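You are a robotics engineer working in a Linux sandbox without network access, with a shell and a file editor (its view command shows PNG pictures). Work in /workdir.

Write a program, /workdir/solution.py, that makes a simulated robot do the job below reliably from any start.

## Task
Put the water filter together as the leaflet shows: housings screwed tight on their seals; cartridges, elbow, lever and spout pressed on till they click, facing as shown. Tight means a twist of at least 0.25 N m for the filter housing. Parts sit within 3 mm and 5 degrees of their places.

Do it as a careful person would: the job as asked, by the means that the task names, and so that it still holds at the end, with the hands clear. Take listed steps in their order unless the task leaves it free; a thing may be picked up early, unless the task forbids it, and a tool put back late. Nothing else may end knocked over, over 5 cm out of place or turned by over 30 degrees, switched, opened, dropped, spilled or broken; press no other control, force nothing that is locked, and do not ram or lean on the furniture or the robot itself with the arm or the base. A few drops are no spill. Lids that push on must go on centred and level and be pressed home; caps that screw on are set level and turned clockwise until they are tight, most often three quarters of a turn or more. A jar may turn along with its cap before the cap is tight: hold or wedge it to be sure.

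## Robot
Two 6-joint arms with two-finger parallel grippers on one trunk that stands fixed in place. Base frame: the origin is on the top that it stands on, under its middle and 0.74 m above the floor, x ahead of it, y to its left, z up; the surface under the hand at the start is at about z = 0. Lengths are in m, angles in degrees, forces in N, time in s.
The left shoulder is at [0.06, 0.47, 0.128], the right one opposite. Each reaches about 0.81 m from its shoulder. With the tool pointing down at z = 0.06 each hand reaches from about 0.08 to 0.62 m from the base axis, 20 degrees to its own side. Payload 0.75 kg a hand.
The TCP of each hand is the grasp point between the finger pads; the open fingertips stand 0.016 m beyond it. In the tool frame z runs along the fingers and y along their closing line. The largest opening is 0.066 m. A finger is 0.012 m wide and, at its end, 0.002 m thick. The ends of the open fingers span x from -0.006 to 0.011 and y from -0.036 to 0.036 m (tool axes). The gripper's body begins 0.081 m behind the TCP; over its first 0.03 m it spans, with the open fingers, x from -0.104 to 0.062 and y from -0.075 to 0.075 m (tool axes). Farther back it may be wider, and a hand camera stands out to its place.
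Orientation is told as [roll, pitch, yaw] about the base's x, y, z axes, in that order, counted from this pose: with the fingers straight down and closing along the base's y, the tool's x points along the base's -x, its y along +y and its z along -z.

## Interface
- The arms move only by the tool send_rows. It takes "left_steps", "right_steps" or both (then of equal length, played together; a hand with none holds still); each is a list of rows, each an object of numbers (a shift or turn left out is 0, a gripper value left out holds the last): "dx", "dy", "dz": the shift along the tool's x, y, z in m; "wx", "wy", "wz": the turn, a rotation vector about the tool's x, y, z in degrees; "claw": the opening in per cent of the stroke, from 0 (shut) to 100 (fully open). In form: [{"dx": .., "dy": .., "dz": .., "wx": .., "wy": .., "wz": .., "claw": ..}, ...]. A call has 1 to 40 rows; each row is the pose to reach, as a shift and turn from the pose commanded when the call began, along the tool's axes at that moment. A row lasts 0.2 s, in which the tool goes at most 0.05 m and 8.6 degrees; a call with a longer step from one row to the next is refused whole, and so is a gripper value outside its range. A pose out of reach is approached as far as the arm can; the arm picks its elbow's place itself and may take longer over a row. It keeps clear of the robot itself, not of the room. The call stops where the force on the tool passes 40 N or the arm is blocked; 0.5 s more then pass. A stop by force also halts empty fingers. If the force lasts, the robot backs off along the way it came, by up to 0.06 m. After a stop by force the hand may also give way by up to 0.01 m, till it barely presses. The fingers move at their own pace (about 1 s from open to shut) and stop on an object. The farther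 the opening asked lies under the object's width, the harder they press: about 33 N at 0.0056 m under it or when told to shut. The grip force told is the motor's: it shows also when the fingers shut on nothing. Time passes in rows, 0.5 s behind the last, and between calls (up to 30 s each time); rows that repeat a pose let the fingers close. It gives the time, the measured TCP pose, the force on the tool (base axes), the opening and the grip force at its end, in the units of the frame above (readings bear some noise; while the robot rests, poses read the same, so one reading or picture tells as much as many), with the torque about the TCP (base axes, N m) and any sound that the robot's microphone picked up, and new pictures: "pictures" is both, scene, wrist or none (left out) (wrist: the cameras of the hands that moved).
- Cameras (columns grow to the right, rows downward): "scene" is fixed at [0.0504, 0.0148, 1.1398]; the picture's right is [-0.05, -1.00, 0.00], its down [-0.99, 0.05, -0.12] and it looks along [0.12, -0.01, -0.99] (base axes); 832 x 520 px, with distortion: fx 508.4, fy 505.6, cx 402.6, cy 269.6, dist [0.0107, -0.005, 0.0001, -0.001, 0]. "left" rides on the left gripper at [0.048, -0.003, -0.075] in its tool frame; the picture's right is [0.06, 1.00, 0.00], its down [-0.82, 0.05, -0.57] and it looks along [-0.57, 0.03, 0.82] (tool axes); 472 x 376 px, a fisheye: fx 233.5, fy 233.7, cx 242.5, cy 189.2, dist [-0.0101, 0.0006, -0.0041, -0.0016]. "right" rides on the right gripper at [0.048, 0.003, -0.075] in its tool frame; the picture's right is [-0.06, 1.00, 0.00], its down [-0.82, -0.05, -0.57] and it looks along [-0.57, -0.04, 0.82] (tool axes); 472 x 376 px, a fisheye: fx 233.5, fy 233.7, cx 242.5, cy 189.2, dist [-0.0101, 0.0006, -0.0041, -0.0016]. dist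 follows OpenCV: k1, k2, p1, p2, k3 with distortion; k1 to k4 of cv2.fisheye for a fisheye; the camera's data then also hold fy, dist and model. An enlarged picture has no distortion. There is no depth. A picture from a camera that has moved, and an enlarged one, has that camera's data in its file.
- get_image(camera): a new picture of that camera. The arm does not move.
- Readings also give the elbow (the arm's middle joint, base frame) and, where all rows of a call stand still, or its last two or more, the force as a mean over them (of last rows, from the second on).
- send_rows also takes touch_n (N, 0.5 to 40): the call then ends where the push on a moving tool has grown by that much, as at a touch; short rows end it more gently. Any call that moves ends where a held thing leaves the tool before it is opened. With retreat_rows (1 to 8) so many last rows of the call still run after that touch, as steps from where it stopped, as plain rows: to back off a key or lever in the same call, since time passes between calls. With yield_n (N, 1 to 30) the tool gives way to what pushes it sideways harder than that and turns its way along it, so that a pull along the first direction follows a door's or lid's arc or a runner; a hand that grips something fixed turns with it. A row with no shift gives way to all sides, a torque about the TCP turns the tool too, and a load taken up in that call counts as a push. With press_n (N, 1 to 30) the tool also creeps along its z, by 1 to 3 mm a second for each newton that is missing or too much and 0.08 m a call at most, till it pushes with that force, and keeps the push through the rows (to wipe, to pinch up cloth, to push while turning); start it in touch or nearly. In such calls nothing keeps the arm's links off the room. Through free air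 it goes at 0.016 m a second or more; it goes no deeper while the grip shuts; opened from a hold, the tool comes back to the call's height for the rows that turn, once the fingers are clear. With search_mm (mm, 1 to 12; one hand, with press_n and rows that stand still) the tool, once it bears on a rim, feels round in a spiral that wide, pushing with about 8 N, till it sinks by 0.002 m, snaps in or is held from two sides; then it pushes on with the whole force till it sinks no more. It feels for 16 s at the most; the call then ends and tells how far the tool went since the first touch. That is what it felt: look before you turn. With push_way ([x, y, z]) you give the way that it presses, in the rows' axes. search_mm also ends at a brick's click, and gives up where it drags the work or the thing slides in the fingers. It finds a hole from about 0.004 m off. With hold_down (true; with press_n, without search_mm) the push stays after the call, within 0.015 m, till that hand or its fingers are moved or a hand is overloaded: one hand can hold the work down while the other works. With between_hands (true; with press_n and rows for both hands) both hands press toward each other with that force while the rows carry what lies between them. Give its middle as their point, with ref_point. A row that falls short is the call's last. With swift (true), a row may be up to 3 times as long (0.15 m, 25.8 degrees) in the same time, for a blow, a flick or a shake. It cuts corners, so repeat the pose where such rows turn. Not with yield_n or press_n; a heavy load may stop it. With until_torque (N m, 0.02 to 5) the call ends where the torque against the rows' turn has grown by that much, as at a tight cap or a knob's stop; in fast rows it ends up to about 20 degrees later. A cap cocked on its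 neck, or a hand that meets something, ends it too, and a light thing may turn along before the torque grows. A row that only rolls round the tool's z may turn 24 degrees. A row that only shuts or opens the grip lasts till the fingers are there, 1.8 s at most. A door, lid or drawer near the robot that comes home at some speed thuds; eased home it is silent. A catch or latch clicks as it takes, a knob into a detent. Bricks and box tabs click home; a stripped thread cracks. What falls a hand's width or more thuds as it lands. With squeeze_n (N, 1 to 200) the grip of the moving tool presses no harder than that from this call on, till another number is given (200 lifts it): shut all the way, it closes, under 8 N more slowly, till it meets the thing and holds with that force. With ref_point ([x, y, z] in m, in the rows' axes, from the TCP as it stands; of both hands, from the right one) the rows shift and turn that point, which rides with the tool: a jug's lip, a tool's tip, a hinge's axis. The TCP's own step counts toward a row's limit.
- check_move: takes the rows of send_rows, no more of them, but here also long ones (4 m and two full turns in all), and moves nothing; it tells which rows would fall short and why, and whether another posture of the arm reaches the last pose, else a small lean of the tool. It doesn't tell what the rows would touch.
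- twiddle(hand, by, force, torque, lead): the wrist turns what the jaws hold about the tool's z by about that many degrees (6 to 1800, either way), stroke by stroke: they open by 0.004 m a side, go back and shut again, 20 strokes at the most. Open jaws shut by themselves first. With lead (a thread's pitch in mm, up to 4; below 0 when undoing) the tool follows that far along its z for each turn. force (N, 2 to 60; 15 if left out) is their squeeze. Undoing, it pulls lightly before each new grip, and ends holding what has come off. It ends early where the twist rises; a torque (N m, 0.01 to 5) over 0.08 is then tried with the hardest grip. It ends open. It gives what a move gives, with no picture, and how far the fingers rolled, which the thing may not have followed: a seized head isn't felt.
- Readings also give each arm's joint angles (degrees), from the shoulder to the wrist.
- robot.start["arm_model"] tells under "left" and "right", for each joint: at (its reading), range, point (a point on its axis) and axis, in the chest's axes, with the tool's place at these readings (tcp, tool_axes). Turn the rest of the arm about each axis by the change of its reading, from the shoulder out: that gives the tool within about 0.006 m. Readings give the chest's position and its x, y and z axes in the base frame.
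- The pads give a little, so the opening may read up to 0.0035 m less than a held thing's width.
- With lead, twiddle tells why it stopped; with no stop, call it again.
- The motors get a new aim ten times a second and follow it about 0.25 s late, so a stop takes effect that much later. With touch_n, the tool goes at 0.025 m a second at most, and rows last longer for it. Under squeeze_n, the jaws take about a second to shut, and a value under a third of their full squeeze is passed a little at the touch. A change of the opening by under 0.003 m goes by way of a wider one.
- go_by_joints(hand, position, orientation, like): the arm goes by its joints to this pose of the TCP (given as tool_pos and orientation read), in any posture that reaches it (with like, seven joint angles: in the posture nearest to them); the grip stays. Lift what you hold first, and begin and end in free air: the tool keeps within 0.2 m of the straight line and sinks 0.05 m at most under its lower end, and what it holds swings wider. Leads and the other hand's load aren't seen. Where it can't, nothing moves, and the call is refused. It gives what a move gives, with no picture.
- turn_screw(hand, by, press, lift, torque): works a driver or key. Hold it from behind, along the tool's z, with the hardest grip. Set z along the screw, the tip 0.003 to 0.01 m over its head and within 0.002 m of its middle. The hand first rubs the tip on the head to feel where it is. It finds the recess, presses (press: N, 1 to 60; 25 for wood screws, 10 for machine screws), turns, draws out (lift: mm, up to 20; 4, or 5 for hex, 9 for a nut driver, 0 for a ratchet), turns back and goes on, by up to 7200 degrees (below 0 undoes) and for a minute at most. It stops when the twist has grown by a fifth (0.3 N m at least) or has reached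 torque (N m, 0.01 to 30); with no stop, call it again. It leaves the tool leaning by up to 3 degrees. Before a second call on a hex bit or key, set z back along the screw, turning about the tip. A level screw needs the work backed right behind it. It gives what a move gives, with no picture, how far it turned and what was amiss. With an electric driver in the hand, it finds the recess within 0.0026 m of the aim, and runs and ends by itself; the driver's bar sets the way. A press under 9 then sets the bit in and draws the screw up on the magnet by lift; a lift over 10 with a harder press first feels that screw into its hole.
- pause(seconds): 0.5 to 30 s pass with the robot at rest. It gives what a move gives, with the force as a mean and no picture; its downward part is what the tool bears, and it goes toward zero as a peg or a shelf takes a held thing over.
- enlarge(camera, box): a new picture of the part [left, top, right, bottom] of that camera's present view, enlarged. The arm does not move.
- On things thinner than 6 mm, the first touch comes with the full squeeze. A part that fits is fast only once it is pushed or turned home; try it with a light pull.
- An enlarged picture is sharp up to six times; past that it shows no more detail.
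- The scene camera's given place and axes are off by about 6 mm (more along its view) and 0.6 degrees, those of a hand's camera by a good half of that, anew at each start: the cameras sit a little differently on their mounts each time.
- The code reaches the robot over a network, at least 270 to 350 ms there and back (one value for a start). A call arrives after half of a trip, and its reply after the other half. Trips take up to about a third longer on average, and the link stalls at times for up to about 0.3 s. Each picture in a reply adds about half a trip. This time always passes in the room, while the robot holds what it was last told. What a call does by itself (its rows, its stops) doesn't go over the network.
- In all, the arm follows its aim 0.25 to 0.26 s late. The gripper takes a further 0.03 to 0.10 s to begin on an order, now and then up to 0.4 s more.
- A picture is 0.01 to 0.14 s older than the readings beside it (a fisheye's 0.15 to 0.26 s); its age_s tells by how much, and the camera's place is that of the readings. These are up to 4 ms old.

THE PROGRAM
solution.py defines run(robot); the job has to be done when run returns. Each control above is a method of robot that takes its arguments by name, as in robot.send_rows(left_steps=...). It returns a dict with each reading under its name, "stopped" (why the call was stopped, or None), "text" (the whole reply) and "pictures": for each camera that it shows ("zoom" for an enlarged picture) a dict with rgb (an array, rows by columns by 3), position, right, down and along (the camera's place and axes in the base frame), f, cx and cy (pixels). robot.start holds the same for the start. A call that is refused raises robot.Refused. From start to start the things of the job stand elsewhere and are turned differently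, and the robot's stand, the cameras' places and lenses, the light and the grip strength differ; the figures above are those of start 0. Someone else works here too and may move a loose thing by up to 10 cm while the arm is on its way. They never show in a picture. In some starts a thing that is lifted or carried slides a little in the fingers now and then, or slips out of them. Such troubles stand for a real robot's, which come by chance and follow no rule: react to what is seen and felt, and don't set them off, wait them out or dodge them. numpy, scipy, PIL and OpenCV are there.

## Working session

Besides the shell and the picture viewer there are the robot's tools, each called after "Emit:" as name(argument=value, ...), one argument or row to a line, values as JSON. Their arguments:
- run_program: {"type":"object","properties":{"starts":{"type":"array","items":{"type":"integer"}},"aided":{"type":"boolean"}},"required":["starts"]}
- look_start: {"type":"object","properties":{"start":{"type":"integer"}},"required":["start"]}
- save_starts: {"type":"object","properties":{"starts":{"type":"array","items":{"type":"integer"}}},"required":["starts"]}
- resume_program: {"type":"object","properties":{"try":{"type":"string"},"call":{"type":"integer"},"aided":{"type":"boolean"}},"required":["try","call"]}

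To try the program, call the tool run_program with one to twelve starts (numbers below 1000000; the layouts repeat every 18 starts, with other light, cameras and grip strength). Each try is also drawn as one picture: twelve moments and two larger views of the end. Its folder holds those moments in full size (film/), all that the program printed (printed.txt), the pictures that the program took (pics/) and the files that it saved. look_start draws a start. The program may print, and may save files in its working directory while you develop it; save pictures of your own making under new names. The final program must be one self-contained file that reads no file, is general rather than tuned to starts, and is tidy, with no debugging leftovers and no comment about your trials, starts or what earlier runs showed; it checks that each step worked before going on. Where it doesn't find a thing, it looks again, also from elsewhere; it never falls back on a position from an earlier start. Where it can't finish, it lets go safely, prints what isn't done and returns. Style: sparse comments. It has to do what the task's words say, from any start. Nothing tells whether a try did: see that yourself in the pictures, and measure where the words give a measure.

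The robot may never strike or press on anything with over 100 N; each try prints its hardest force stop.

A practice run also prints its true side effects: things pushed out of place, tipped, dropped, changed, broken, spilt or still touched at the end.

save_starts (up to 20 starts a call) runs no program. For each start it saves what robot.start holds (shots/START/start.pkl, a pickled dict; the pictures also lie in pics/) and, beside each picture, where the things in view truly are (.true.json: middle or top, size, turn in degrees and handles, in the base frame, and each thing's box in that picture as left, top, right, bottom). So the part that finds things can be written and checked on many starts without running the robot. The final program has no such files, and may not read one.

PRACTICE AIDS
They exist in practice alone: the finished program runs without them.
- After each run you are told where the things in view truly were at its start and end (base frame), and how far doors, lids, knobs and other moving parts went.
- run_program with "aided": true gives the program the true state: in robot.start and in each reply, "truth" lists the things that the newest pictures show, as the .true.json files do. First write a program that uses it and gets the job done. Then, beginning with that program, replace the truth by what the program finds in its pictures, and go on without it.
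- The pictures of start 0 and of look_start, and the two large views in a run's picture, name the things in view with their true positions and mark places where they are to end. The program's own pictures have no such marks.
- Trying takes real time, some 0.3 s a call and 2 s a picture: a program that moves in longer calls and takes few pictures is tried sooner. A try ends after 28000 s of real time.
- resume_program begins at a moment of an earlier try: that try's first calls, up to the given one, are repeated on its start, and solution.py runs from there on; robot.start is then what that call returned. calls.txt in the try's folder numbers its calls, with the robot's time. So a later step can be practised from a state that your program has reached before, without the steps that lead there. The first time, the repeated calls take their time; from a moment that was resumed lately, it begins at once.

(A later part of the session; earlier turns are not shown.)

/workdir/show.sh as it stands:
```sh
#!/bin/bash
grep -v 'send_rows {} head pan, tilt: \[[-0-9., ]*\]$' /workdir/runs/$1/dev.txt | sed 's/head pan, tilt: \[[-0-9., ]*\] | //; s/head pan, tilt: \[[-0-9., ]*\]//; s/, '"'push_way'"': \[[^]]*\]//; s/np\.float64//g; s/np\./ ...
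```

```bash
cd /workdir; ./show.sh 031_start112 | awk -F'[][ ]' '$2>=22 && $2<=352' | grep -v -E 'review|sweep|cal ' | cut -c1-210 | head -60
```

```text
[22 67s] PLAN spout right True 0.24 row 0 lean 2 0 yaw 0
[25 76s]   sight spout 0.79 368 [1.3,-9.5,-1.2] [0.1,-2.1,-0.9] est-true [1.3,-9.4,-1.1] yaw -93.9/-93 tilt 4.1/2
[30 83s]   sight spout 0.8 382 [-0.9,-0.2,-0.9] [-0.4,0.4,0.0] est-true [0.4,-9.7,-1.9] yaw -93.9/-93 tilt 3.7/2
[33 90s]   width 9.0
[34 92s] send_rows {} stopped in row 8 (right hand): the held thing left the tool; the commanded pose is now the measured one
[34 92s] TROUBLE the spout slipped out of the fingers
[39 105s]   inspect base (True_,(0.99),131,'[-0.1,-0.3,0.3] [0.1,0.1,-0.1]')
[49 124s]   rank spout ['0.80/0.07','0.80/0.06','0.80/0.04','0.80/0.00','0.80/-0.01'] (False,'est-true [13.2,10.8,72.5] yaw -94.3/21 tilt 2.0/93')
[49 124s]   rank spout ['0.82/0.62','0.62/0.48','0.62/0.16','0.60/0.15','0.60/0.12'] (True,'est-true [-1.5,-13.5,8.9] yaw 179.4/21 tilt 83.4/93')
[49 124s]   rank spout [] []
[49 124s]   rank spout ['0.49/0.21','0.53/0.19','0.48/0.17','0.48/0.12','0.51/0.12'] (False,'est-true [123.0,171.1,68.7] yaw -29.7/21 tilt 2.0/93')
[49 124s]   rank spout ['0.78/0.61','0.70/0.30','0.69/0.25','0.71/0.22','0.72/0.17'] (True,'est-true [0.0,-14.9,5.6] yaw -117.5/21 tilt 79.8/93')
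[59 164s]   rank spout ['1.00/0.45'] (True,'est-true [-5.8,-11.7,4.4] yaw -75.4/21 tilt 89.6/93')
[59 164s]   rank spout ['0.92/0.58','0.73/0.56','0.69/0.42','0.62/0.16','0.64/0.14'] (True,'est-true [1.5,-9.6,2.6] yaw 72.8/21 tilt 96.6/93')
[59 164s]   rank spout ['0.92/0.58','0.73/0.56','0.69/0.42'] (True,'est-true [1.5,-9.6,2.6] yaw 72.8/21 tilt 96.6/93')
[59 164s]   rank spout ['0.57/0.30','0.53/0.15','0.49/0.13','0.57/0.09','0.48/0.04'] (True,'est-true [-26.5,-39.7,73.6] yaw 99.6/21 tilt 12.0/93')
[59 164s]   rank spout ['0.57/0.14','0.57/0.09','0.53/0.00'] (False,'est-true [-28.0,-40.4,70.4] yaw 99.5/21 tilt 6.1/93')
[59 164s]   inspect spout True est-true [1.5,-9.6,2.6] yaw 72.8/21 tilt 96.6/93
[99 259s]   rank seal ['1.00/0.95'] (True,'est-true [9.6,-8.5,0.3] yaw 92.5/88 tilt 0.6/0')
[99 259s]   rank seal ['0.87/0.95','0.16/0.95','0.89/0.95'] (True,'est-true [9.9,-10.1,0.2] yaw 0.5/88 tilt 0.7/0')
[99 259s]   rank seal ['0.87/0.95','0.16/0.95','0.89/0.95'] (False,'est-true [9.9,-10.2,-1.2] yaw 1.0/88 tilt 0.7/0')
[99 259s]   inspect seal True est-true [9.9,-10.1,0.2] yaw 0.5/88 tilt 0.7/0
[108 281s]   rank sediment ['1.00/0.92'] (True,'est-true [5.8,-12.6,2.4] yaw 109.1/107 tilt 1.1/0')
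[108 281s]   rank sediment ['0.92/0.92','0.51/0.31','0.51/0.30','0.49/0.29','0.48/0.12'] (True,'est-true [9.3,-12.8,2.2] yaw 0.8/107 tilt 1.2/0')
[108 281s]   rank sediment ['0.92/0.92','0.51/0.31','0.51/0.30'] (False,'est-true [9.3,-12.8,1.8] yaw 1.6/107 tilt 1.1/0')
[108 281s]   inspect sediment True est-true [9.3,-12.8,2.2] yaw 0.8/107 tilt 1.2/0
[118 306s]   rank spout ['1.00/0.62'] (True,'est-true [1.5,-8.2,-3.1] yaw 22.4/21 tilt 91.9/93')
[118 306s]   rank spout ['0.78/0.61','0.89/0.61','0.69/0.42','0.66/0.29','0.61/0.27'] (True,'est-true [1.6,-7.8,-3.1] yaw 37.4/21 tilt 91.2/93')
[118 306s]   rank spout ['0.78/0.61','0.89/0.61','0.69/0.42'] (True,'est-true [1.6,-7.8,-3.1] yaw 37.4/21 tilt 91.2/93')
[118 306s]   rank spout ['0.71/0.48','0.73/0.46','0.60/0.42','0.64/0.27','0.63/0.21'] (True,'est-true [-10.7,-35.6,72.2] yaw 109.9/21 tilt 5.1/93')
[118 306s]   rank spout ['0.71/0.48','0.73/0.44','0.66/0.23'] (False,'est-true [-22.8,-37.4,72.4] yaw 112.1/21 tilt 0.4/93')
[118 306s]   inspect spout True est-true [1.5,-8.2,-3.1] yaw 22.4/21 tilt 91.9/93
[173 430s] PLAN spout right True 5.96 row 371 lean 17 75 yaw 120
[177 444s]   sight spout 0.53 304 [-1.5,-1.1,-0.7] [-0.0,-2.3,3.7] est-true [1.5,-8.8,-2.4] yaw 10.0/21 tilt 94.1/93
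[181 449s]   sight spout 0.42 319 [0.4,1.4,-0.6] [-0.5,-0.6,0.8] est-true [1.5,-8.8,-2.4] yaw 10.0/21 tilt 94.1/93
[181 449s] TROUBLE the spout is not where it was
[186 460s]   inspect base (True_,(1.0),148,'[-0.2,0.4,0.6] [0.2,0.1,0.1]')
[196 479s]   rank spout ['0.80/0.07','0.80/0.04','0.80/-0.01','0.80/-0.01','0.80/-0.04'] (False,'est-true [-54.5,571.8,72.4] yaw 177.3/21 tilt 2.0/93')
[196 479s]   rank spout ['0.82/0.46','0.71/0.30','0.67/0.22','0.65/0.19','0.65/0.16'] (True,'est-true [1.1,-8.0,-0.9] yaw 53.9/21 tilt 92.6/93')
[196 479s]   rank spout [] []
[196 479s]   rank spout ['0.62/0.60','0.66/0.57','0.63/0.56','0.61/0.56','0.58/0.40'] (False,'est-true [308.3,985.5,70.2] yaw -63.8/21 tilt 0.6/93')
[196 479s]   rank spout ['0.77/0.18','0.77/0.17','0.78/0.15','0.78/0.11','0.76/0.09'] (False,'est-true [-172.3,-338.6,0.8] yaw -54.4/21 tilt 88.2/93')
[205 526s]   rank spout ['1.00/0.09'] (True,'est-true [308.5,990.7,71.3] yaw -70.0/21 tilt 3.4/93')
[205 526s]   rank spout ['0.46/0.23','0.54/0.19','0.45/0.14','0.39/0.10','0.40/0.06'] (True,'est-true [288.3,985.0,17.5] yaw -94.3/21 tilt 99.5/93')
[205 526s]   rank spout ['0.54/0.16','0.46/0.15','0.45/0.14'] (False,'est-true [294.8,973.6,-2.9] yaw -135.2/21 tilt 92.0/93')
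[205 526s]   rank spout ['0.49/0.23','0.45/0.20','0.47/0.18','0.44/0.13','0.45/0.07'] (True,'est-true [335.0,1004.3,73.3] yaw 110.3/21 tilt 8.5/93')
[205 526s]   rank spout ['0.47/0.18','0.49/0.09','0.49/0.05'] (False,'est-true [334.4,995.0,68.4] yaw -64.4/21 tilt 4.1/93')
[205 526s]   inspect spout False est-true [308.3,985.5,70.2] yaw -63.8/21 tilt 0.6/93
[205 526s]   rank spout ['0.80/0.07','0.80/0.04','0.80/-0.01','0.80/-0.01','0.80/-0.04'] (False,'est-true [-54.5,571.8,72.4] yaw 177.3/21 tilt 2.0/93')
[205 526s]   rank spout ['0.82/0.46','0.71/0.30','0.67/0.22','0.65/0.19','0.65/0.16'] (True,'est-true [1.1,-8.0,-0.9] yaw 53.9/21 tilt 92.6/93')
[205 526s]   rank spout [] []
[205 526s]   rank spout ['0.66/0.57','0.63/0.56','0.61/0.56','0.62/0.45','0.58/0.40'] (False,'est-true [290.7,979.6,69.4] yaw -61.1/21 tilt 5.4/93')
[205 526s]   rank spout ['0.77/0.18','0.77/0.17','0.78/0.15','0.78/0.11','0.76/0.09'] (False,'est-true [-172.3,-338.6,0.8] yaw -54.4/21 tilt 88.2/93')
[214 570s]   rank spout ['1.00/0.09'] (True,'est-true [286.1,985.5,66.0] yaw -71.3/21 tilt 10.8/93')
[214 570s]   rank spout ['0.44/0.21','0.58/0.21','0.51/0.19','0.45/0.15','0.48/0.14'] (True,'est-true [253.8,981.0,13.9] yaw 99.3/21 tilt 99.0/93')
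[214 570s]   rank spout ['0.58/0.19','0.51/0.18','0.48/0.14'] (False,'est-true [288.4,971.3,-0.2] yaw -88.6/21 tilt 89.9/93')
[214 570s]   rank spout ['0.47/0.19','0.40/0.16','0.44/0.14','0.45/0.06','0.48/0.04'] (True,'est-true [313.6,994.7,71.5] yaw -72.7/21 tilt 3.8/93')
[214 570s]   rank spout ['0.47/0.16','0.47/0.08','0.48/-0.10'] (False,'est-true [303.5,992.5,69.9] yaw -72.4/21 tilt 0.7/93')
[214 570s]   inspect spout False est-true [290.7,979.6,69.4] yaw -61.1/21 tilt 5.4/93
[214 570s]   rank spout ['0.80/0.07','0.80/0.04','0.80/-0.01','0.80/-0.01','0.80/-0.04'] (False,'est-true [-54.5,571.8,72.4] yaw 177.3/21 tilt 2.0/93')
```

```bash
cd /workdir && ls && ls src old && cat final.sh build.sh && wc -l src/*
```

```text
__pycache__
build.sh
dev.py
e1.py
e2.py
e3.py
e4.py
final.sh
ft.py
fv.py
mont.py
old
pics
q.py
replay.py
runs
shots
show.sh
solution.py
src
start0
sub.py
t1.py
t10.py
t2.py
t20.py
t21.py
t22.py
t23.py
t24.py
t25.py
t26.py
t27.py
t28.py
t29.py
t3.py
t30.py
t31.py
t32.py
t33.py
t34.py
t35.py
t36.py
t37.py
t38.py
t39.py
t4.py
t40.py
t41.py
t42.py
t43.py
t44.py
t45.py
t46.py
t5.py
t6.py
t7.py
t8.py
t9.py
tmp
unused.py
old:
final_027.py
find_v1.py
shape.py
sol014.py
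src
src_023
src_024
src_025
src_026
t1.py
t10.py
t2.py
t2lib.py
t3.py
t4.py
t5.py
t6.py
t7.py
t8.py
t9.py

src:
arm.py
calib.py
cam.py
devlib.py
exp.py
exp1.py
exp2.py
exp3.py
exp4.py
exp5.py
exp6.py
exp7.py
fake.py
find.py
fit.py
grasp.py
job.py
kin.py
parts.py
plan.py
solid.py
world.py
#!/bin/bash
# the final build: no dev lines
cd /workdir/src; cat kin.py cam.py solid.py parts.py fit.py calib.py arm.py grasp.py world.py plan.py find.py job.py | grep -v '#dev$' > ${1:-/workdir/solution.py}
python -m py_compile ${1:-/workdir/solution.py} && wc ${1:-/workdir/solution.py}
#!/bin/bash
# usage: build.sh extra modules
cd /workdir/src; out=/workdir/solution.py; : > $out
for m in kin cam solid parts fit calib arm grasp world plan find job "$@"; do [ -f $m.py ] && cat $m.py >> $out; done
python -m py_compile $out && wc -l $out
   227 src/arm.py
    75 src/calib.py
    37 src/cam.py
    56 src/devlib.py
    31 src/exp.py
     6 src/exp1.py
     4 src/exp2.py
    22 src/exp3.py
     8 src/exp4.py
    41 src/exp5.py
    38 src/exp6.py
    11 src/exp7.py
    25 src/fake.py
   452 src/find.py
   151 src/fit.py
    98 src/grasp.py
   481 src/job.py
   170 src/kin.py
    89 src/parts.py
    97 src/plan.py
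   101 src/solid.py
   190 src/world.py
  2410 total
```

```bash
cd /workdir && cat src/job.py
```

```text
# ---- The job

class Step:
    """A part's seat in the base's frame (mm), and how far above it the part first meets the base."""

    def __init__(self, name, kind, seat, entry):
        self.name, self.kind, self.seat, self.entry = name, kind, pose(p=np.array(seat) / 1000), entry / 1000
        self.thing = None


STEPS = (('first seal', 'seal', (-50, 30, 32), 16), ('second seal', 'seal', (50, 30, 32), 16),
         ('elbow', 'elbow', (-72, -47, 34), 14), ('lever', 'lever', (72, -47, 39), 11),
         ('sediment cartridge', 'sediment', (-50, 30, 48), 12), ('carbon cartridge', 'carbon', (50, 30, 48), 12),
         ('first housing', 'housing', (-50, 30, 36), 112), ('second housing', 'housing', (50, 30, 36), 112),
         ('spout', 'spout', (0, -47, 32.5), 15.5))
SPOUT_FOOT = np.array([(x, y, z) for x in (-0.01, 0.01) for y in (-0.01, 0.01) for z in (-0.005, 0.08)])
PITCH, TIGHT, IN_PLACE, ATTEMPTS = 0.003, 0.27, (0.004, 3.5), 8
WRIST_DRAG = 0.12, 0.35  # N m that the joints' friction adds to a twist: upright, and more with the sine of the lean


class Job:
    def __init__(self, world):
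        self.world, self.last = world, None

    def miss(self, thing):
        if thing.seat is None:
            self.world.forget(thing)
        raise Trouble('the %s is not where it was' % thing.kind)

    def grasp(self, move):
        """Closes a hand on a part, after two looks on the way in; tells the pose that the hand went for."""
        world, thing, grasps = self.world, move.thing, GRASPS[move.thing.kind]
        arm, T = world.arms[move.side], tool_at(move.side, move.pick[0])
        world.spot, self.last = thing.middle, move
        world.park(world.other(arm))
        if arm.reading.width < STROKE - 0.003:
            arm.claw(STROKE)
        arm.travel(move.pick[3])
        for distance in (0.03, 0):
            view, others = world.zoom(world.look(arm.side), thing.corners, 25), world.scenery(thing)
            socketed = thing.seat is not None and thing.kind not in ROUND
            thing.doubt = spread(0.0015, [1.5, 1.5, 5]) if socketed else spread([0.006, 0.006, 0.002], [2, 2, 6])
            fit = thing.refine(view, others, spread(0.0006, 0.3))
            note('  sight', thing.kind, round(fit.score, 2), round(fit.count), pg(fit.miss), truth_of(thing)); snap('sight', view, world, thing)  #dev
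            if not fit.good:
                self.miss(thing)
            if thing.seat is not None:
                thing.seat = inv(world.calibration.base()) @ thing.T
            T = min(thing.T @ grasps.G[move.row], key=lambda option: np.linalg.norm(option - T))
            thing.T = T @ inv(grasps.G[move.row, 0])
            if distance:
                arm.claw(grasps.opening[move.row])
            arm.slide(backed(T, distance), 0.3)
            arm.trim(backed(T, distance), within=0.0012)
        if thing.kind == 'seal' and grasps.cost[move.row]:
            arm.slide(raised(T, -0.002), 0.1, 2)
        self.close(arm, thing, move.row)
        return arm, T

    def close(self, arm, thing, row):
        arm.claw(0)
        note('  width', mm(arm.reading.width))  #dev
        if abs(arm.reading.width + 0.001 - GRASPS[thing.kind].width[row]) > 0.004:
            raise Trouble('the fingers missed the %s' % thing.kind)
        arm.held, arm.grip, arm.row = thing, inv(arm.T) @ thing.T, row
        arm.grip[1, 3] -= apply(arm.grip, arm.pinch)[1]

    def let_go(self, arm):
        thing = arm.held
        self.world.scenery()
        if thing.seat is not None:
            thing.seat = inv(self.world.calibration.base()) @ thing.T
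        arm.held = None
        arm.claw(arm.reading.width + 0.022)

    def release(self, arm):
        self.let_go(arm)
        arm.slide(backed(arm.T, STAND_OFF), 0.4)

    def put_down(self, arm, move):
        goal = move.end.T
        arm.travel(move.place[1])
        if arm.held.kind in ROUND:
            goal = goal @ pose(rz(heading((inv(goal) @ arm.T @ arm.grip)[:, 0])))
        self.place(arm, raised(goal, 0.012))
        arm.slide(raised(goal, -0.002) @ inv(arm.grip), 0.12)
        arm.held.unsure = arm.held.kind not in ROUND or goal[2, 2] < 0.9 or GRASPS[arm.held.kind].rough[arm.row]
        self.release(arm)

    def lay_aside(self, arm):
        """Puts the held part down where there is room; upright, if the hand cannot lay it down."""
        world, thing = self.world, arm.held
        here, scene = Stop(world, thing, thing.T), [(ROBOT_STAND, pose()), *world.scenery(thing)]
        here.keep_to(arm)
        for rests in (None, [pose()]):
            stops = [Stop(world, thing, T, 0.04, -40 * distances(T[None, :3, 3], scene, [0.15])[0], False, True)
                     for T in free_spots(world, thing, 40, rests)]
            move = min((Move(thing, here, stop) for stop in stops), key=lambda move: move.cost)
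            if move.cost < np.inf:
                world.spot = move.end.T[:3, 3]
                return self.put_down(arm, move)
        raise Trouble('there is no place to put the %s down' % thing.kind)

    def bring(self, step):
        """Takes a part, by way of the table if need be, and holds it over its seat; tells the seat as it will go in."""
        world, yaws = self.world, (0,) if step.kind in ROUND else range(-180, 180, 30)
        for _ in range(6):
            arm = next((arm for arm in world.arms.values() if arm.held), None)
            things = [arm.held] if arm else [thing for thing in world.all(step.kind) if thing.seat is None]
            seat, moves = raised(world.calibration.base() @ step.seat, 0.005 * (step.kind == 'seal')), []
            for thing in things:
                if thing.unsure and not inspect(world, thing):
                    raise Trouble('the %s is not where it was' % thing.kind)
                goals = [Stop(world, thing, seat @ pose(rz(a)), step.entry + 0.02, (1.5 + abs(a) / 180) * (a != 0))
                         for a in yaws]
                move = first_move(world, thing, goals)
                moves += [(move, move.end in goals)] if move else []
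            if not moves:
                for thing in [] if arm else things:
                    world.forget(thing)
                raise Trouble('no %s can be brought to its place' % step.kind)
            move, direct = min(moves, key=lambda entry: entry[0].cost - 9 * entry[1])
            note('PLAN', step.name, move.side, direct, round(move.cost, 2), 'row', move.row, 'lean %.0f %.0f' % tuple(angle_between(tool_at(move.side, q[0])[:3, 2], -Z) for q in (move.pick, move.place)), 'yaw %.0f' % heading((inv(seat) @ move.end.T)[:, 0]))  #dev
            if not arm:
                arm, _ = self.grasp(move)
                arm.slide(raised(arm.T, 0.04), 0.4)
                world.refuted.clear()
            world.park(world.other(arm))
            dev_drop(arm, step)  #dev
            if direct:
                arm.travel(move.place[1])
                return arm, step.seat @ pose(rz(heading((inv(seat) @ move.end.T)[:, 0])))
            self.put_down(arm, move)
        raise Trouble('the %s does not come to lie in a useful way' % step.kind)

    def watch(self, arm, step, before=None):
        """Takes the other hand's camera to a side view of the work: across the fingers, or across an earlier view."""
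        world, base = self.world, self.world.calibration.base()
        points = apply(base @ step.seat, np.outer([0, 0.01, 0.03, 0.05], Z) + step.entry * Z)

        def dislike(q, eyes):
            sight = unit(eyes - points[0])
            return 3 * (sight @ unit(before.T[:3, 3] - points[0])) ** 2 if before else 1 - np.abs(sight @ arm.T[:3, 1])

        world.go_to_see(world.other(arm), np.vstack([points, points, apply(base, BASE_MARKS)]), (0.24, 0.4),
                        (30, 58 if step.kind == 'spout' else 75), [arm.held], dislike)

    def behold(self, arm, thing, socket):
        """Enlarged views of a part at the base from both hands, and the pose of the base that they agree on."""
        world, (foot,) = self.world, self.world.all('base')
        others, wide = world.scenery(foot), world.look(arm.side)
        views = [world.zoom(wide, np.vstack([thing.corners, socket]), 12)]
        fit = world.follow_base([wide, *views])
        base, seen = wide.T @ fit.in_camera if fit.good else world.calibration.base(), fit.good
        anchor = fit  #dev
        if not world.parked(world.other(arm)):
            wide = world.look(world.other(arm).side)
            far = [world.zoom(wide, np.vstack([thing.corners, foot.corners]), 5)]
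            anchor = Fit(far, foot.model, base, spread(0.003, 0.5), others)
            if anchor.score > 0.5:
                if arm.held and thing.kind == 'spout':
                    far.append(world.zoom(wide, apply(thing.T, SPOUT_FOOT), 8))
                for view in far:
                    view.T = base @ inv(anchor.T) @ view.T
                views, seen = far + views, True
        note('  base %.2f/%d anchor %.2f/%d %s' % (fit.score, fit.count, anchor.score, anchor.count, pg(anchor.miss)))  #dev
        if not seen:
            raise Trouble('the base is not where it was')
        return views, base

    def measure(self, arm, step, socket, slip, thorough):
        """Finds the held part in the hand, where it may have slid by about slip; tells the pose of the base."""
        views, base = self.behold(arm, arm.held, socket)
        if thorough:
            self.watch(arm, step, views[0])
            earlier, before = views[:-1], base
            views, base = self.behold(arm, arm.held, socket)
            for view in earlier:
                view.T = base @ inv(before) @ view.T
            views = earlier + views
        keep_views(self.world, views, 'hand', arm)  #dev
        find_in_hand(self.world, arm, views, slip)
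        for k, view in enumerate(views): snap('measure%d' % k, view, self.world, arm.held, *self.world.all('base'))  #dev
        return base

    def place(self, arm, T, speed=0.3):
        arm.slide(T @ inv(arm.grip), speed)
        arm.trim(T @ inv(arm.grip), T[:3, 3])

    def off(self, arm, T):
        return gap(arm.T @ arm.grip, T, T[:3, 3])

    def goes_in(self, arm, aim, entry):
        """Lowers the held part and tells whether it follows. The smooth spout may slide instead, so it goes deeper."""
        for depth, lag in ((0.007, 0.0025), (0.011, 0.0025)) if arm.held.kind == 'spout' else ((0.007, 0.0035),):
            goal = raised(aim, entry - depth)
            for push in (0, 1):
                arm.slide(goal @ inv(arm.grip), 0.12, push)
                note('  lowered', push, pg(self.off(arm, aim)), force_of(arm), self.world.sounds)  #dev
                if self.off(arm, goal)[2] < lag:
                    break
            else:
                return False
        return True

    def insert(self, arm, step, seat, entry, hovering=False):
        """Leads the held part's lower end a little way in; tells its seat as the cameras saw it."""
        world, thing = self.world, arm.held
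        rim = rz(np.arange(0, 360, 90)) @ [thing.model.half[0] + 0.003, 0, entry]
        socket = apply(world.calibration.base() @ seat, rim)
        for missed, offset in enumerate([0 * X, 0 * X, 0 * X, *(rz(np.arange(0, 360, 90)) @ X * 0.0018)]):
            for _ in range(3):
                thorough = hovering and (missed or thing.kind == 'spout')
                goal = self.measure(arm, step, socket, 0.002 if hovering else 0.0035, thorough) @ seat
                if thing.kind in ROUND:
                    goal = goal @ pose(rz(heading((inv(goal) @ thing.T)[:, 0])))
                aim = pose(p=offset) @ goal
                close, hovering = hovering and np.linalg.norm(self.off(arm, aim)[:2]) < 0.004, True
                self.place(arm, raised(aim, entry + 0.005), 0.2)
                if close:
                    break
            note('  hover', pg(self.off(arm, goal)))  #dev
            if self.goes_in(arm, aim, entry):
                return goal
            slid = max(0, entry - 0.002 - self.off(arm, aim)[2])
            arm.grip = inv(arm.T) @ raised(arm.T @ arm.grip, slid)
            arm.slide(raised(aim, entry + 0.006) @ inv(arm.grip), 0.2)
        raise Trouble('the %s does not go in' % thing.kind)

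    def check(self, step, arm=None, height=np.inf, turn=np.inf):
        """Measures how far a part that was let go stands above its seat, and how far it is turned.

        Where it is not seen, or seems to be off by more than height or turn, it is looked at from elsewhere."""
        world, thing, seen, result = self.world, step.thing, [], None
        for _ in range(3):
            world.scenery()
            arm = arm or take_post(world, thing.corners[::9], *near_look(thing, seen)[1:])
            if not arm:
                raise Trouble('no hand can look at the %s' % step.kind)
            views, base = self.behold(arm, thing, thing.corners)
            expected = base @ pose(rz(heading(thing.seat[:, 0])), [*step.seat[:2, 3], thing.seat[2, 3]])
            keep_views(world, views, 'check', thing, expected=expected, base=base)  #dev
            if find_seated(world, thing, views, expected):
                thing.seat, before = inv(base) @ thing.T, result
                foot = apply(inv(step.seat) @ thing.seat, thing.model.corners[thing.model.corners[:, 2] < 0.0001])
                result = foot[:, 2].max(), 0 if step.kind in ROUND else abs(heading(thing.seat[:, 0]))
                note('  check', step.name, mm(result[0]), 'tilt %.1f yaw %.1f' % (angle_between(thing.seat[:3, 2], Z), heading(thing.seat[:, 0])), true_seat(thing))  #dev
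                for k, view in enumerate(views): snap('check%d' % k, view, world, thing)  #dev
                if before or result[0] < height and result[1] < turn:
                    break
            arm, seen = None, seen + views
        if not result:
            thing.seat = None
            self.miss(thing)
        return result

    def redo(self, step, why):
        step.thing.seat, step.thing.unsure = None, step.kind == 'seal'
        raise Trouble('the %s %s' % (step.kind, why))

    def confirm(self, step, arm=None):
        height, turn = self.check(step, arm, *IN_PLACE)
        if height > IN_PLACE[0]:
            self.redo(step, 'is not down on its seat')
        if turn > IN_PLACE[1]:
            self.redo(step, 'faces the wrong way')

    def lay_seal(self, step, arm, goal):
        if arm:
            arm.slide(raised(goal, 0.002) @ inv(arm.grip), 0.12)
            self.release(arm)
        self.confirm(step, arm)

    def align(self, step):
        """Turns a part that is loose in its socket to face the right way, and keeps hold of it."""
        world, thing = self.world, step.thing
        for _ in range(6):
            world.scenery()
            yaw = 0 if step.kind in ROUND else heading(thing.seat[:, 0])
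            stroke = Stroke(world, thing, -yaw)
            note('STROKE', stroke.side, stroke.row, round(stroke.angle), round(stroke.cost, 1))  #dev
            arm, _ = self.grasp(stroke)
            last, pivot = abs(stroke.angle + yaw) < 0.1, apply(thing.T, arm.pinch * Z)
            angle = -heading(thing.seat[:, 0]) if last and yaw else stroke.angle
            arm.swing(arm.T, pivot, (0, angle), speed=0.4)
            if last and abs(angle) < 12:
                facing = world.calibration.base()[:3, :3] if yaw else rz(heading(thing.T[:, 0]))
                return arm, pose(facing, [*pivot[:2], step.seat[2, 3]])
            self.release(arm)
            self.check(step, arm)
        self.redo(step, 'cannot be turned round')

    def press_on(self, step, arm, goal):
        """Presses straight down, harder and harder, till the part clicks."""
        world = self.world
        if arm and abs(heading(step.thing.seat[:, 0])) > 1:
            self.release(arm)
            self.check(step, arm)
            arm = None
        if not arm:
            arm, goal = self.align(step)
        aim, point = raised(goal, -0.001), apply(goal, arm.pinch)
        for force in (2, 5, 8, 12, 16, 20, 24):
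            if world.sounds[-1:] == ['snap']:
                break
            arm.follow(posture_near(arm.side, aim @ inv(arm.grip), arm.q)[None], 0.12, force)
            off = gap(arm.T @ arm.grip, goal, point)
            note('  press', force, pg(self.off(arm, goal)), force_of(arm), world.sounds)  #dev
            aim = nudged(aim, -0.6 * off * [1, 1, 0, 1, 1, 1], point)
            if off[2] < -0.0035:
                break
        if world.sounds[-1:] != ['snap']:
            self.redo(step, 'does not click')
        self.release(arm)
        self.confirm(step, arm)
        if world.sounds[-1:] != ['snap']:
            raise Trouble('the %s has come loose again' % step.kind)

    def twist(self, arm, start, pivot, angle):
        """Turns a housing by up to an angle; tells how far, and whether the wrist has felt it tight."""
        limit = TIGHT + WRIST_DRAG[0] + WRIST_DRAG[1] * np.linalg.norm(start[:2, 2])
        done, firm, stopped = 0, 0, False
        while done > angle or stopped or firm:
            end, options = (done - 7, {'push': 7}) if firm or stopped else (angle, {'push': 3, 'until_torque': 0.35})
            reply = arm.swing(start, pivot, (done, end), PITCH / 360, speed=0.8, **options)
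            stopped, torque = reply['stopped'], reply[arm.side + '_wrist_torque'][2]
            done = (heading((arm.T @ inv(start))[:, 0]) - 20) % 360 - 340 if stopped else end
            note('  turn', round(done), bool(stopped), force_of(arm), round(limit, 2), self.world.sounds)  #dev
            if not stopped and (torque > limit + 0.3 or firm and firm + torque > 2 * limit):
                return done, True
            firm = torque if not stopped and torque > limit - 0.05 and done > angle - 15 else 0
        return done, False

    def strokes(self, thing):
        """Turns a housing clockwise by a turn or so, stroke by stroke; tells whether it has become tight."""
        stroke, turned = Stroke(self.world, thing, -300), 0
        note('STROKE', stroke.side, stroke.row, round(stroke.angle), round(stroke.cost, 1))  #dev
        arm, start = self.grasp(stroke)
        upright, pivot = thing.T, apply(thing.T, arm.pinch)
        while True:
            angle, tight = self.twist(arm, raised(start, turned * PITCH / 360), pivot, stroke.angle)
            turned += angle
            if tight or turned < -400:
                arm.follow(arm.q[None], 0.5)
                self.release(arm)
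                return arm, tight
            self.let_go(arm)
            arm.swing(raised(start, turned * PITCH / 360), pivot, (angle, 0))
            arm.trim(raised(start, turned * PITCH / 360), within=0.0012)
            thing.T = raised(upright, turned * PITCH / 360)
            self.close(arm, thing, stroke.row)

    def screw_on(self, step, arm, goal):
        """Turns a housing till it feels tight and is seen to sit on its seal."""
        if arm:
            arm.slide(raised(goal, 0.006) @ inv(arm.grip), 0.12, 2)
            note('  down', pg(self.off(arm, goal)), force_of(arm), self.world.sounds)  #dev
            self.release(arm)
            self.check(step, arm)
        for rounds in range(5):
            self.world.scenery()
            arm, tight = self.strokes(step.thing)
            height, _ = self.check(step, arm, 0.002 if tight else np.inf)
            if tight and height < 0.002:
                return
            if height > 0.008 and rounds:
                self.redo(step, 'has not caught the thread')
        raise Trouble('the housing is not tight on its seal')

    def mount(self, step):
        world, arm, goal = self.world, None, None
        if not step.thing or step.thing.seat is None:
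            arm, seat = self.bring(step)
            step.thing, world.spot = arm.held, arm.T[:3, 3]
            self.watch(arm, step)
            world.sounds.clear()
            goal = self.insert(arm, step, seat, step.entry)
            if step.kind == 'housing':
                arm.slide(raised(goal, 0.098) @ inv(arm.grip), 0.12)
                self.place(arm, raised(goal, 0.03))
                goal = self.insert(arm, step, seat, 0.0145, True)
            step.thing.seat = seat
        {'seal': self.lay_seal, 'housing': self.screw_on}.get(step.kind, self.press_on)(step, arm, goal)

    def retreat(self, arm):
        """Gets a hand clear of things: up with what it carries, else back with open fingers."""
        world = self.world
        if arm.held and arm.held.seat is not None:
            self.let_go(arm)
        elif not arm.held and arm.reading.width < STROKE - 0.003:
            arm.claw(arm.reading.width + 0.022)
        obstacles = world.obstacles(arm)
        for way in (0, 0.04, 0.075, 0.11, 0.14):
            path = straight(arm.side, arm.q, raised(arm.T, way) if arm.held else backed(arm.T, way))
            if np.isfinite(strain(path)).all() and clearance(arm.side, path[-1], arm.balls(), obstacles) > 0.025:
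                return way and arm.follow(path[1:], 0.3)

    def do(self, step):
        """Carries a step through; after a mishap it gets clear, looks at everything again and goes on from there."""
        world = self.world
        for attempt in range(ATTEMPTS):
            try:
                if attempt:
                    for arm in world.arms.values():
                        self.retreat(arm)
                    for arm in sorted(world.arms.values(), key=lambda arm: bool(arm.held)):
                        if arm.held and attempt % 3 == 0:
                            self.lay_aside(arm)
                        world.park(arm)
                    take_stock(world, [world.spot, world.calibration.base()[:3, 3]])
                return self.mount(step)
            except MISHAPS as trouble:
                print('%s: %s' % (step.name, trouble))
                note('TROUBLE', trouble); keep_views(world, [], 'state')  #dev
                if self.last:
                    world.spoilt[self.last.side, self.last.thing.kind][self.last.row] += 1 + attempt
        raise Trouble('the %s failed too often' % step.name)

    def holds(self, step):
        """Tells whether a part that stands in the open is still in its place."""
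        try:
            if step.kind not in ROUND:
                self.confirm(step)
        except MISHAPS as trouble:
            print('last look: %s' % trouble)
            note('TROUBLE', trouble)  #dev
        return step.thing.seat is not None

    def prepare(self):
        """Finds the base, learns the arms' errors from it and finds all parts."""
        world = self.world
        for _ in range(3):
            try:
                world.things, world.calibration = [], Calibration()
                for arm in world.arms.values():
                    world.park(arm)
                find_base(world)
                for arm in world.arms.values():
                    world.park(world.other(arm))
                    world.calibrate(arm)
                take_stock(world)
                world.begun = True
                return
            except MISHAPS as trouble:
                print('looking round: %s' % trouble)
                note('TROUBLE', trouble)  #dev
        raise Trouble('the parts cannot be found')

    def clear(self):
        """Lays down what is held and takes the hands away."""
        world = self.world
        for arm in sorted(world.arms.values(), key=lambda arm: bool(arm.held)):
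            try:
                self.retreat(arm)
                if arm.held:
                    self.lay_aside(arm)
                world.park(arm)
            except MISHAPS as trouble:
                print('The %s hand is not clear: %s' % (arm.side, trouble))


def run(robot):
    job, steps = Job(World(robot)), [Step(*step) for step in STEPS]
    steps = dev_steps(steps)  #dev
    left = list(steps)
    try:
        job.prepare()
        for _ in range(2):
            while left:
                job.do(left[0])
                note('DONE', left[0].name)  #dev
                left.pop(0)
            left = [step for step in steps if not job.holds(step)]
            if not left:
                break
    except MISHAPS as trouble:
        print('Stopped: %s.' % trouble)
    job.clear()
    print('Not done: %s.' % ', '.join(step.name for step in left) if left else 'The filter is put together.')
```

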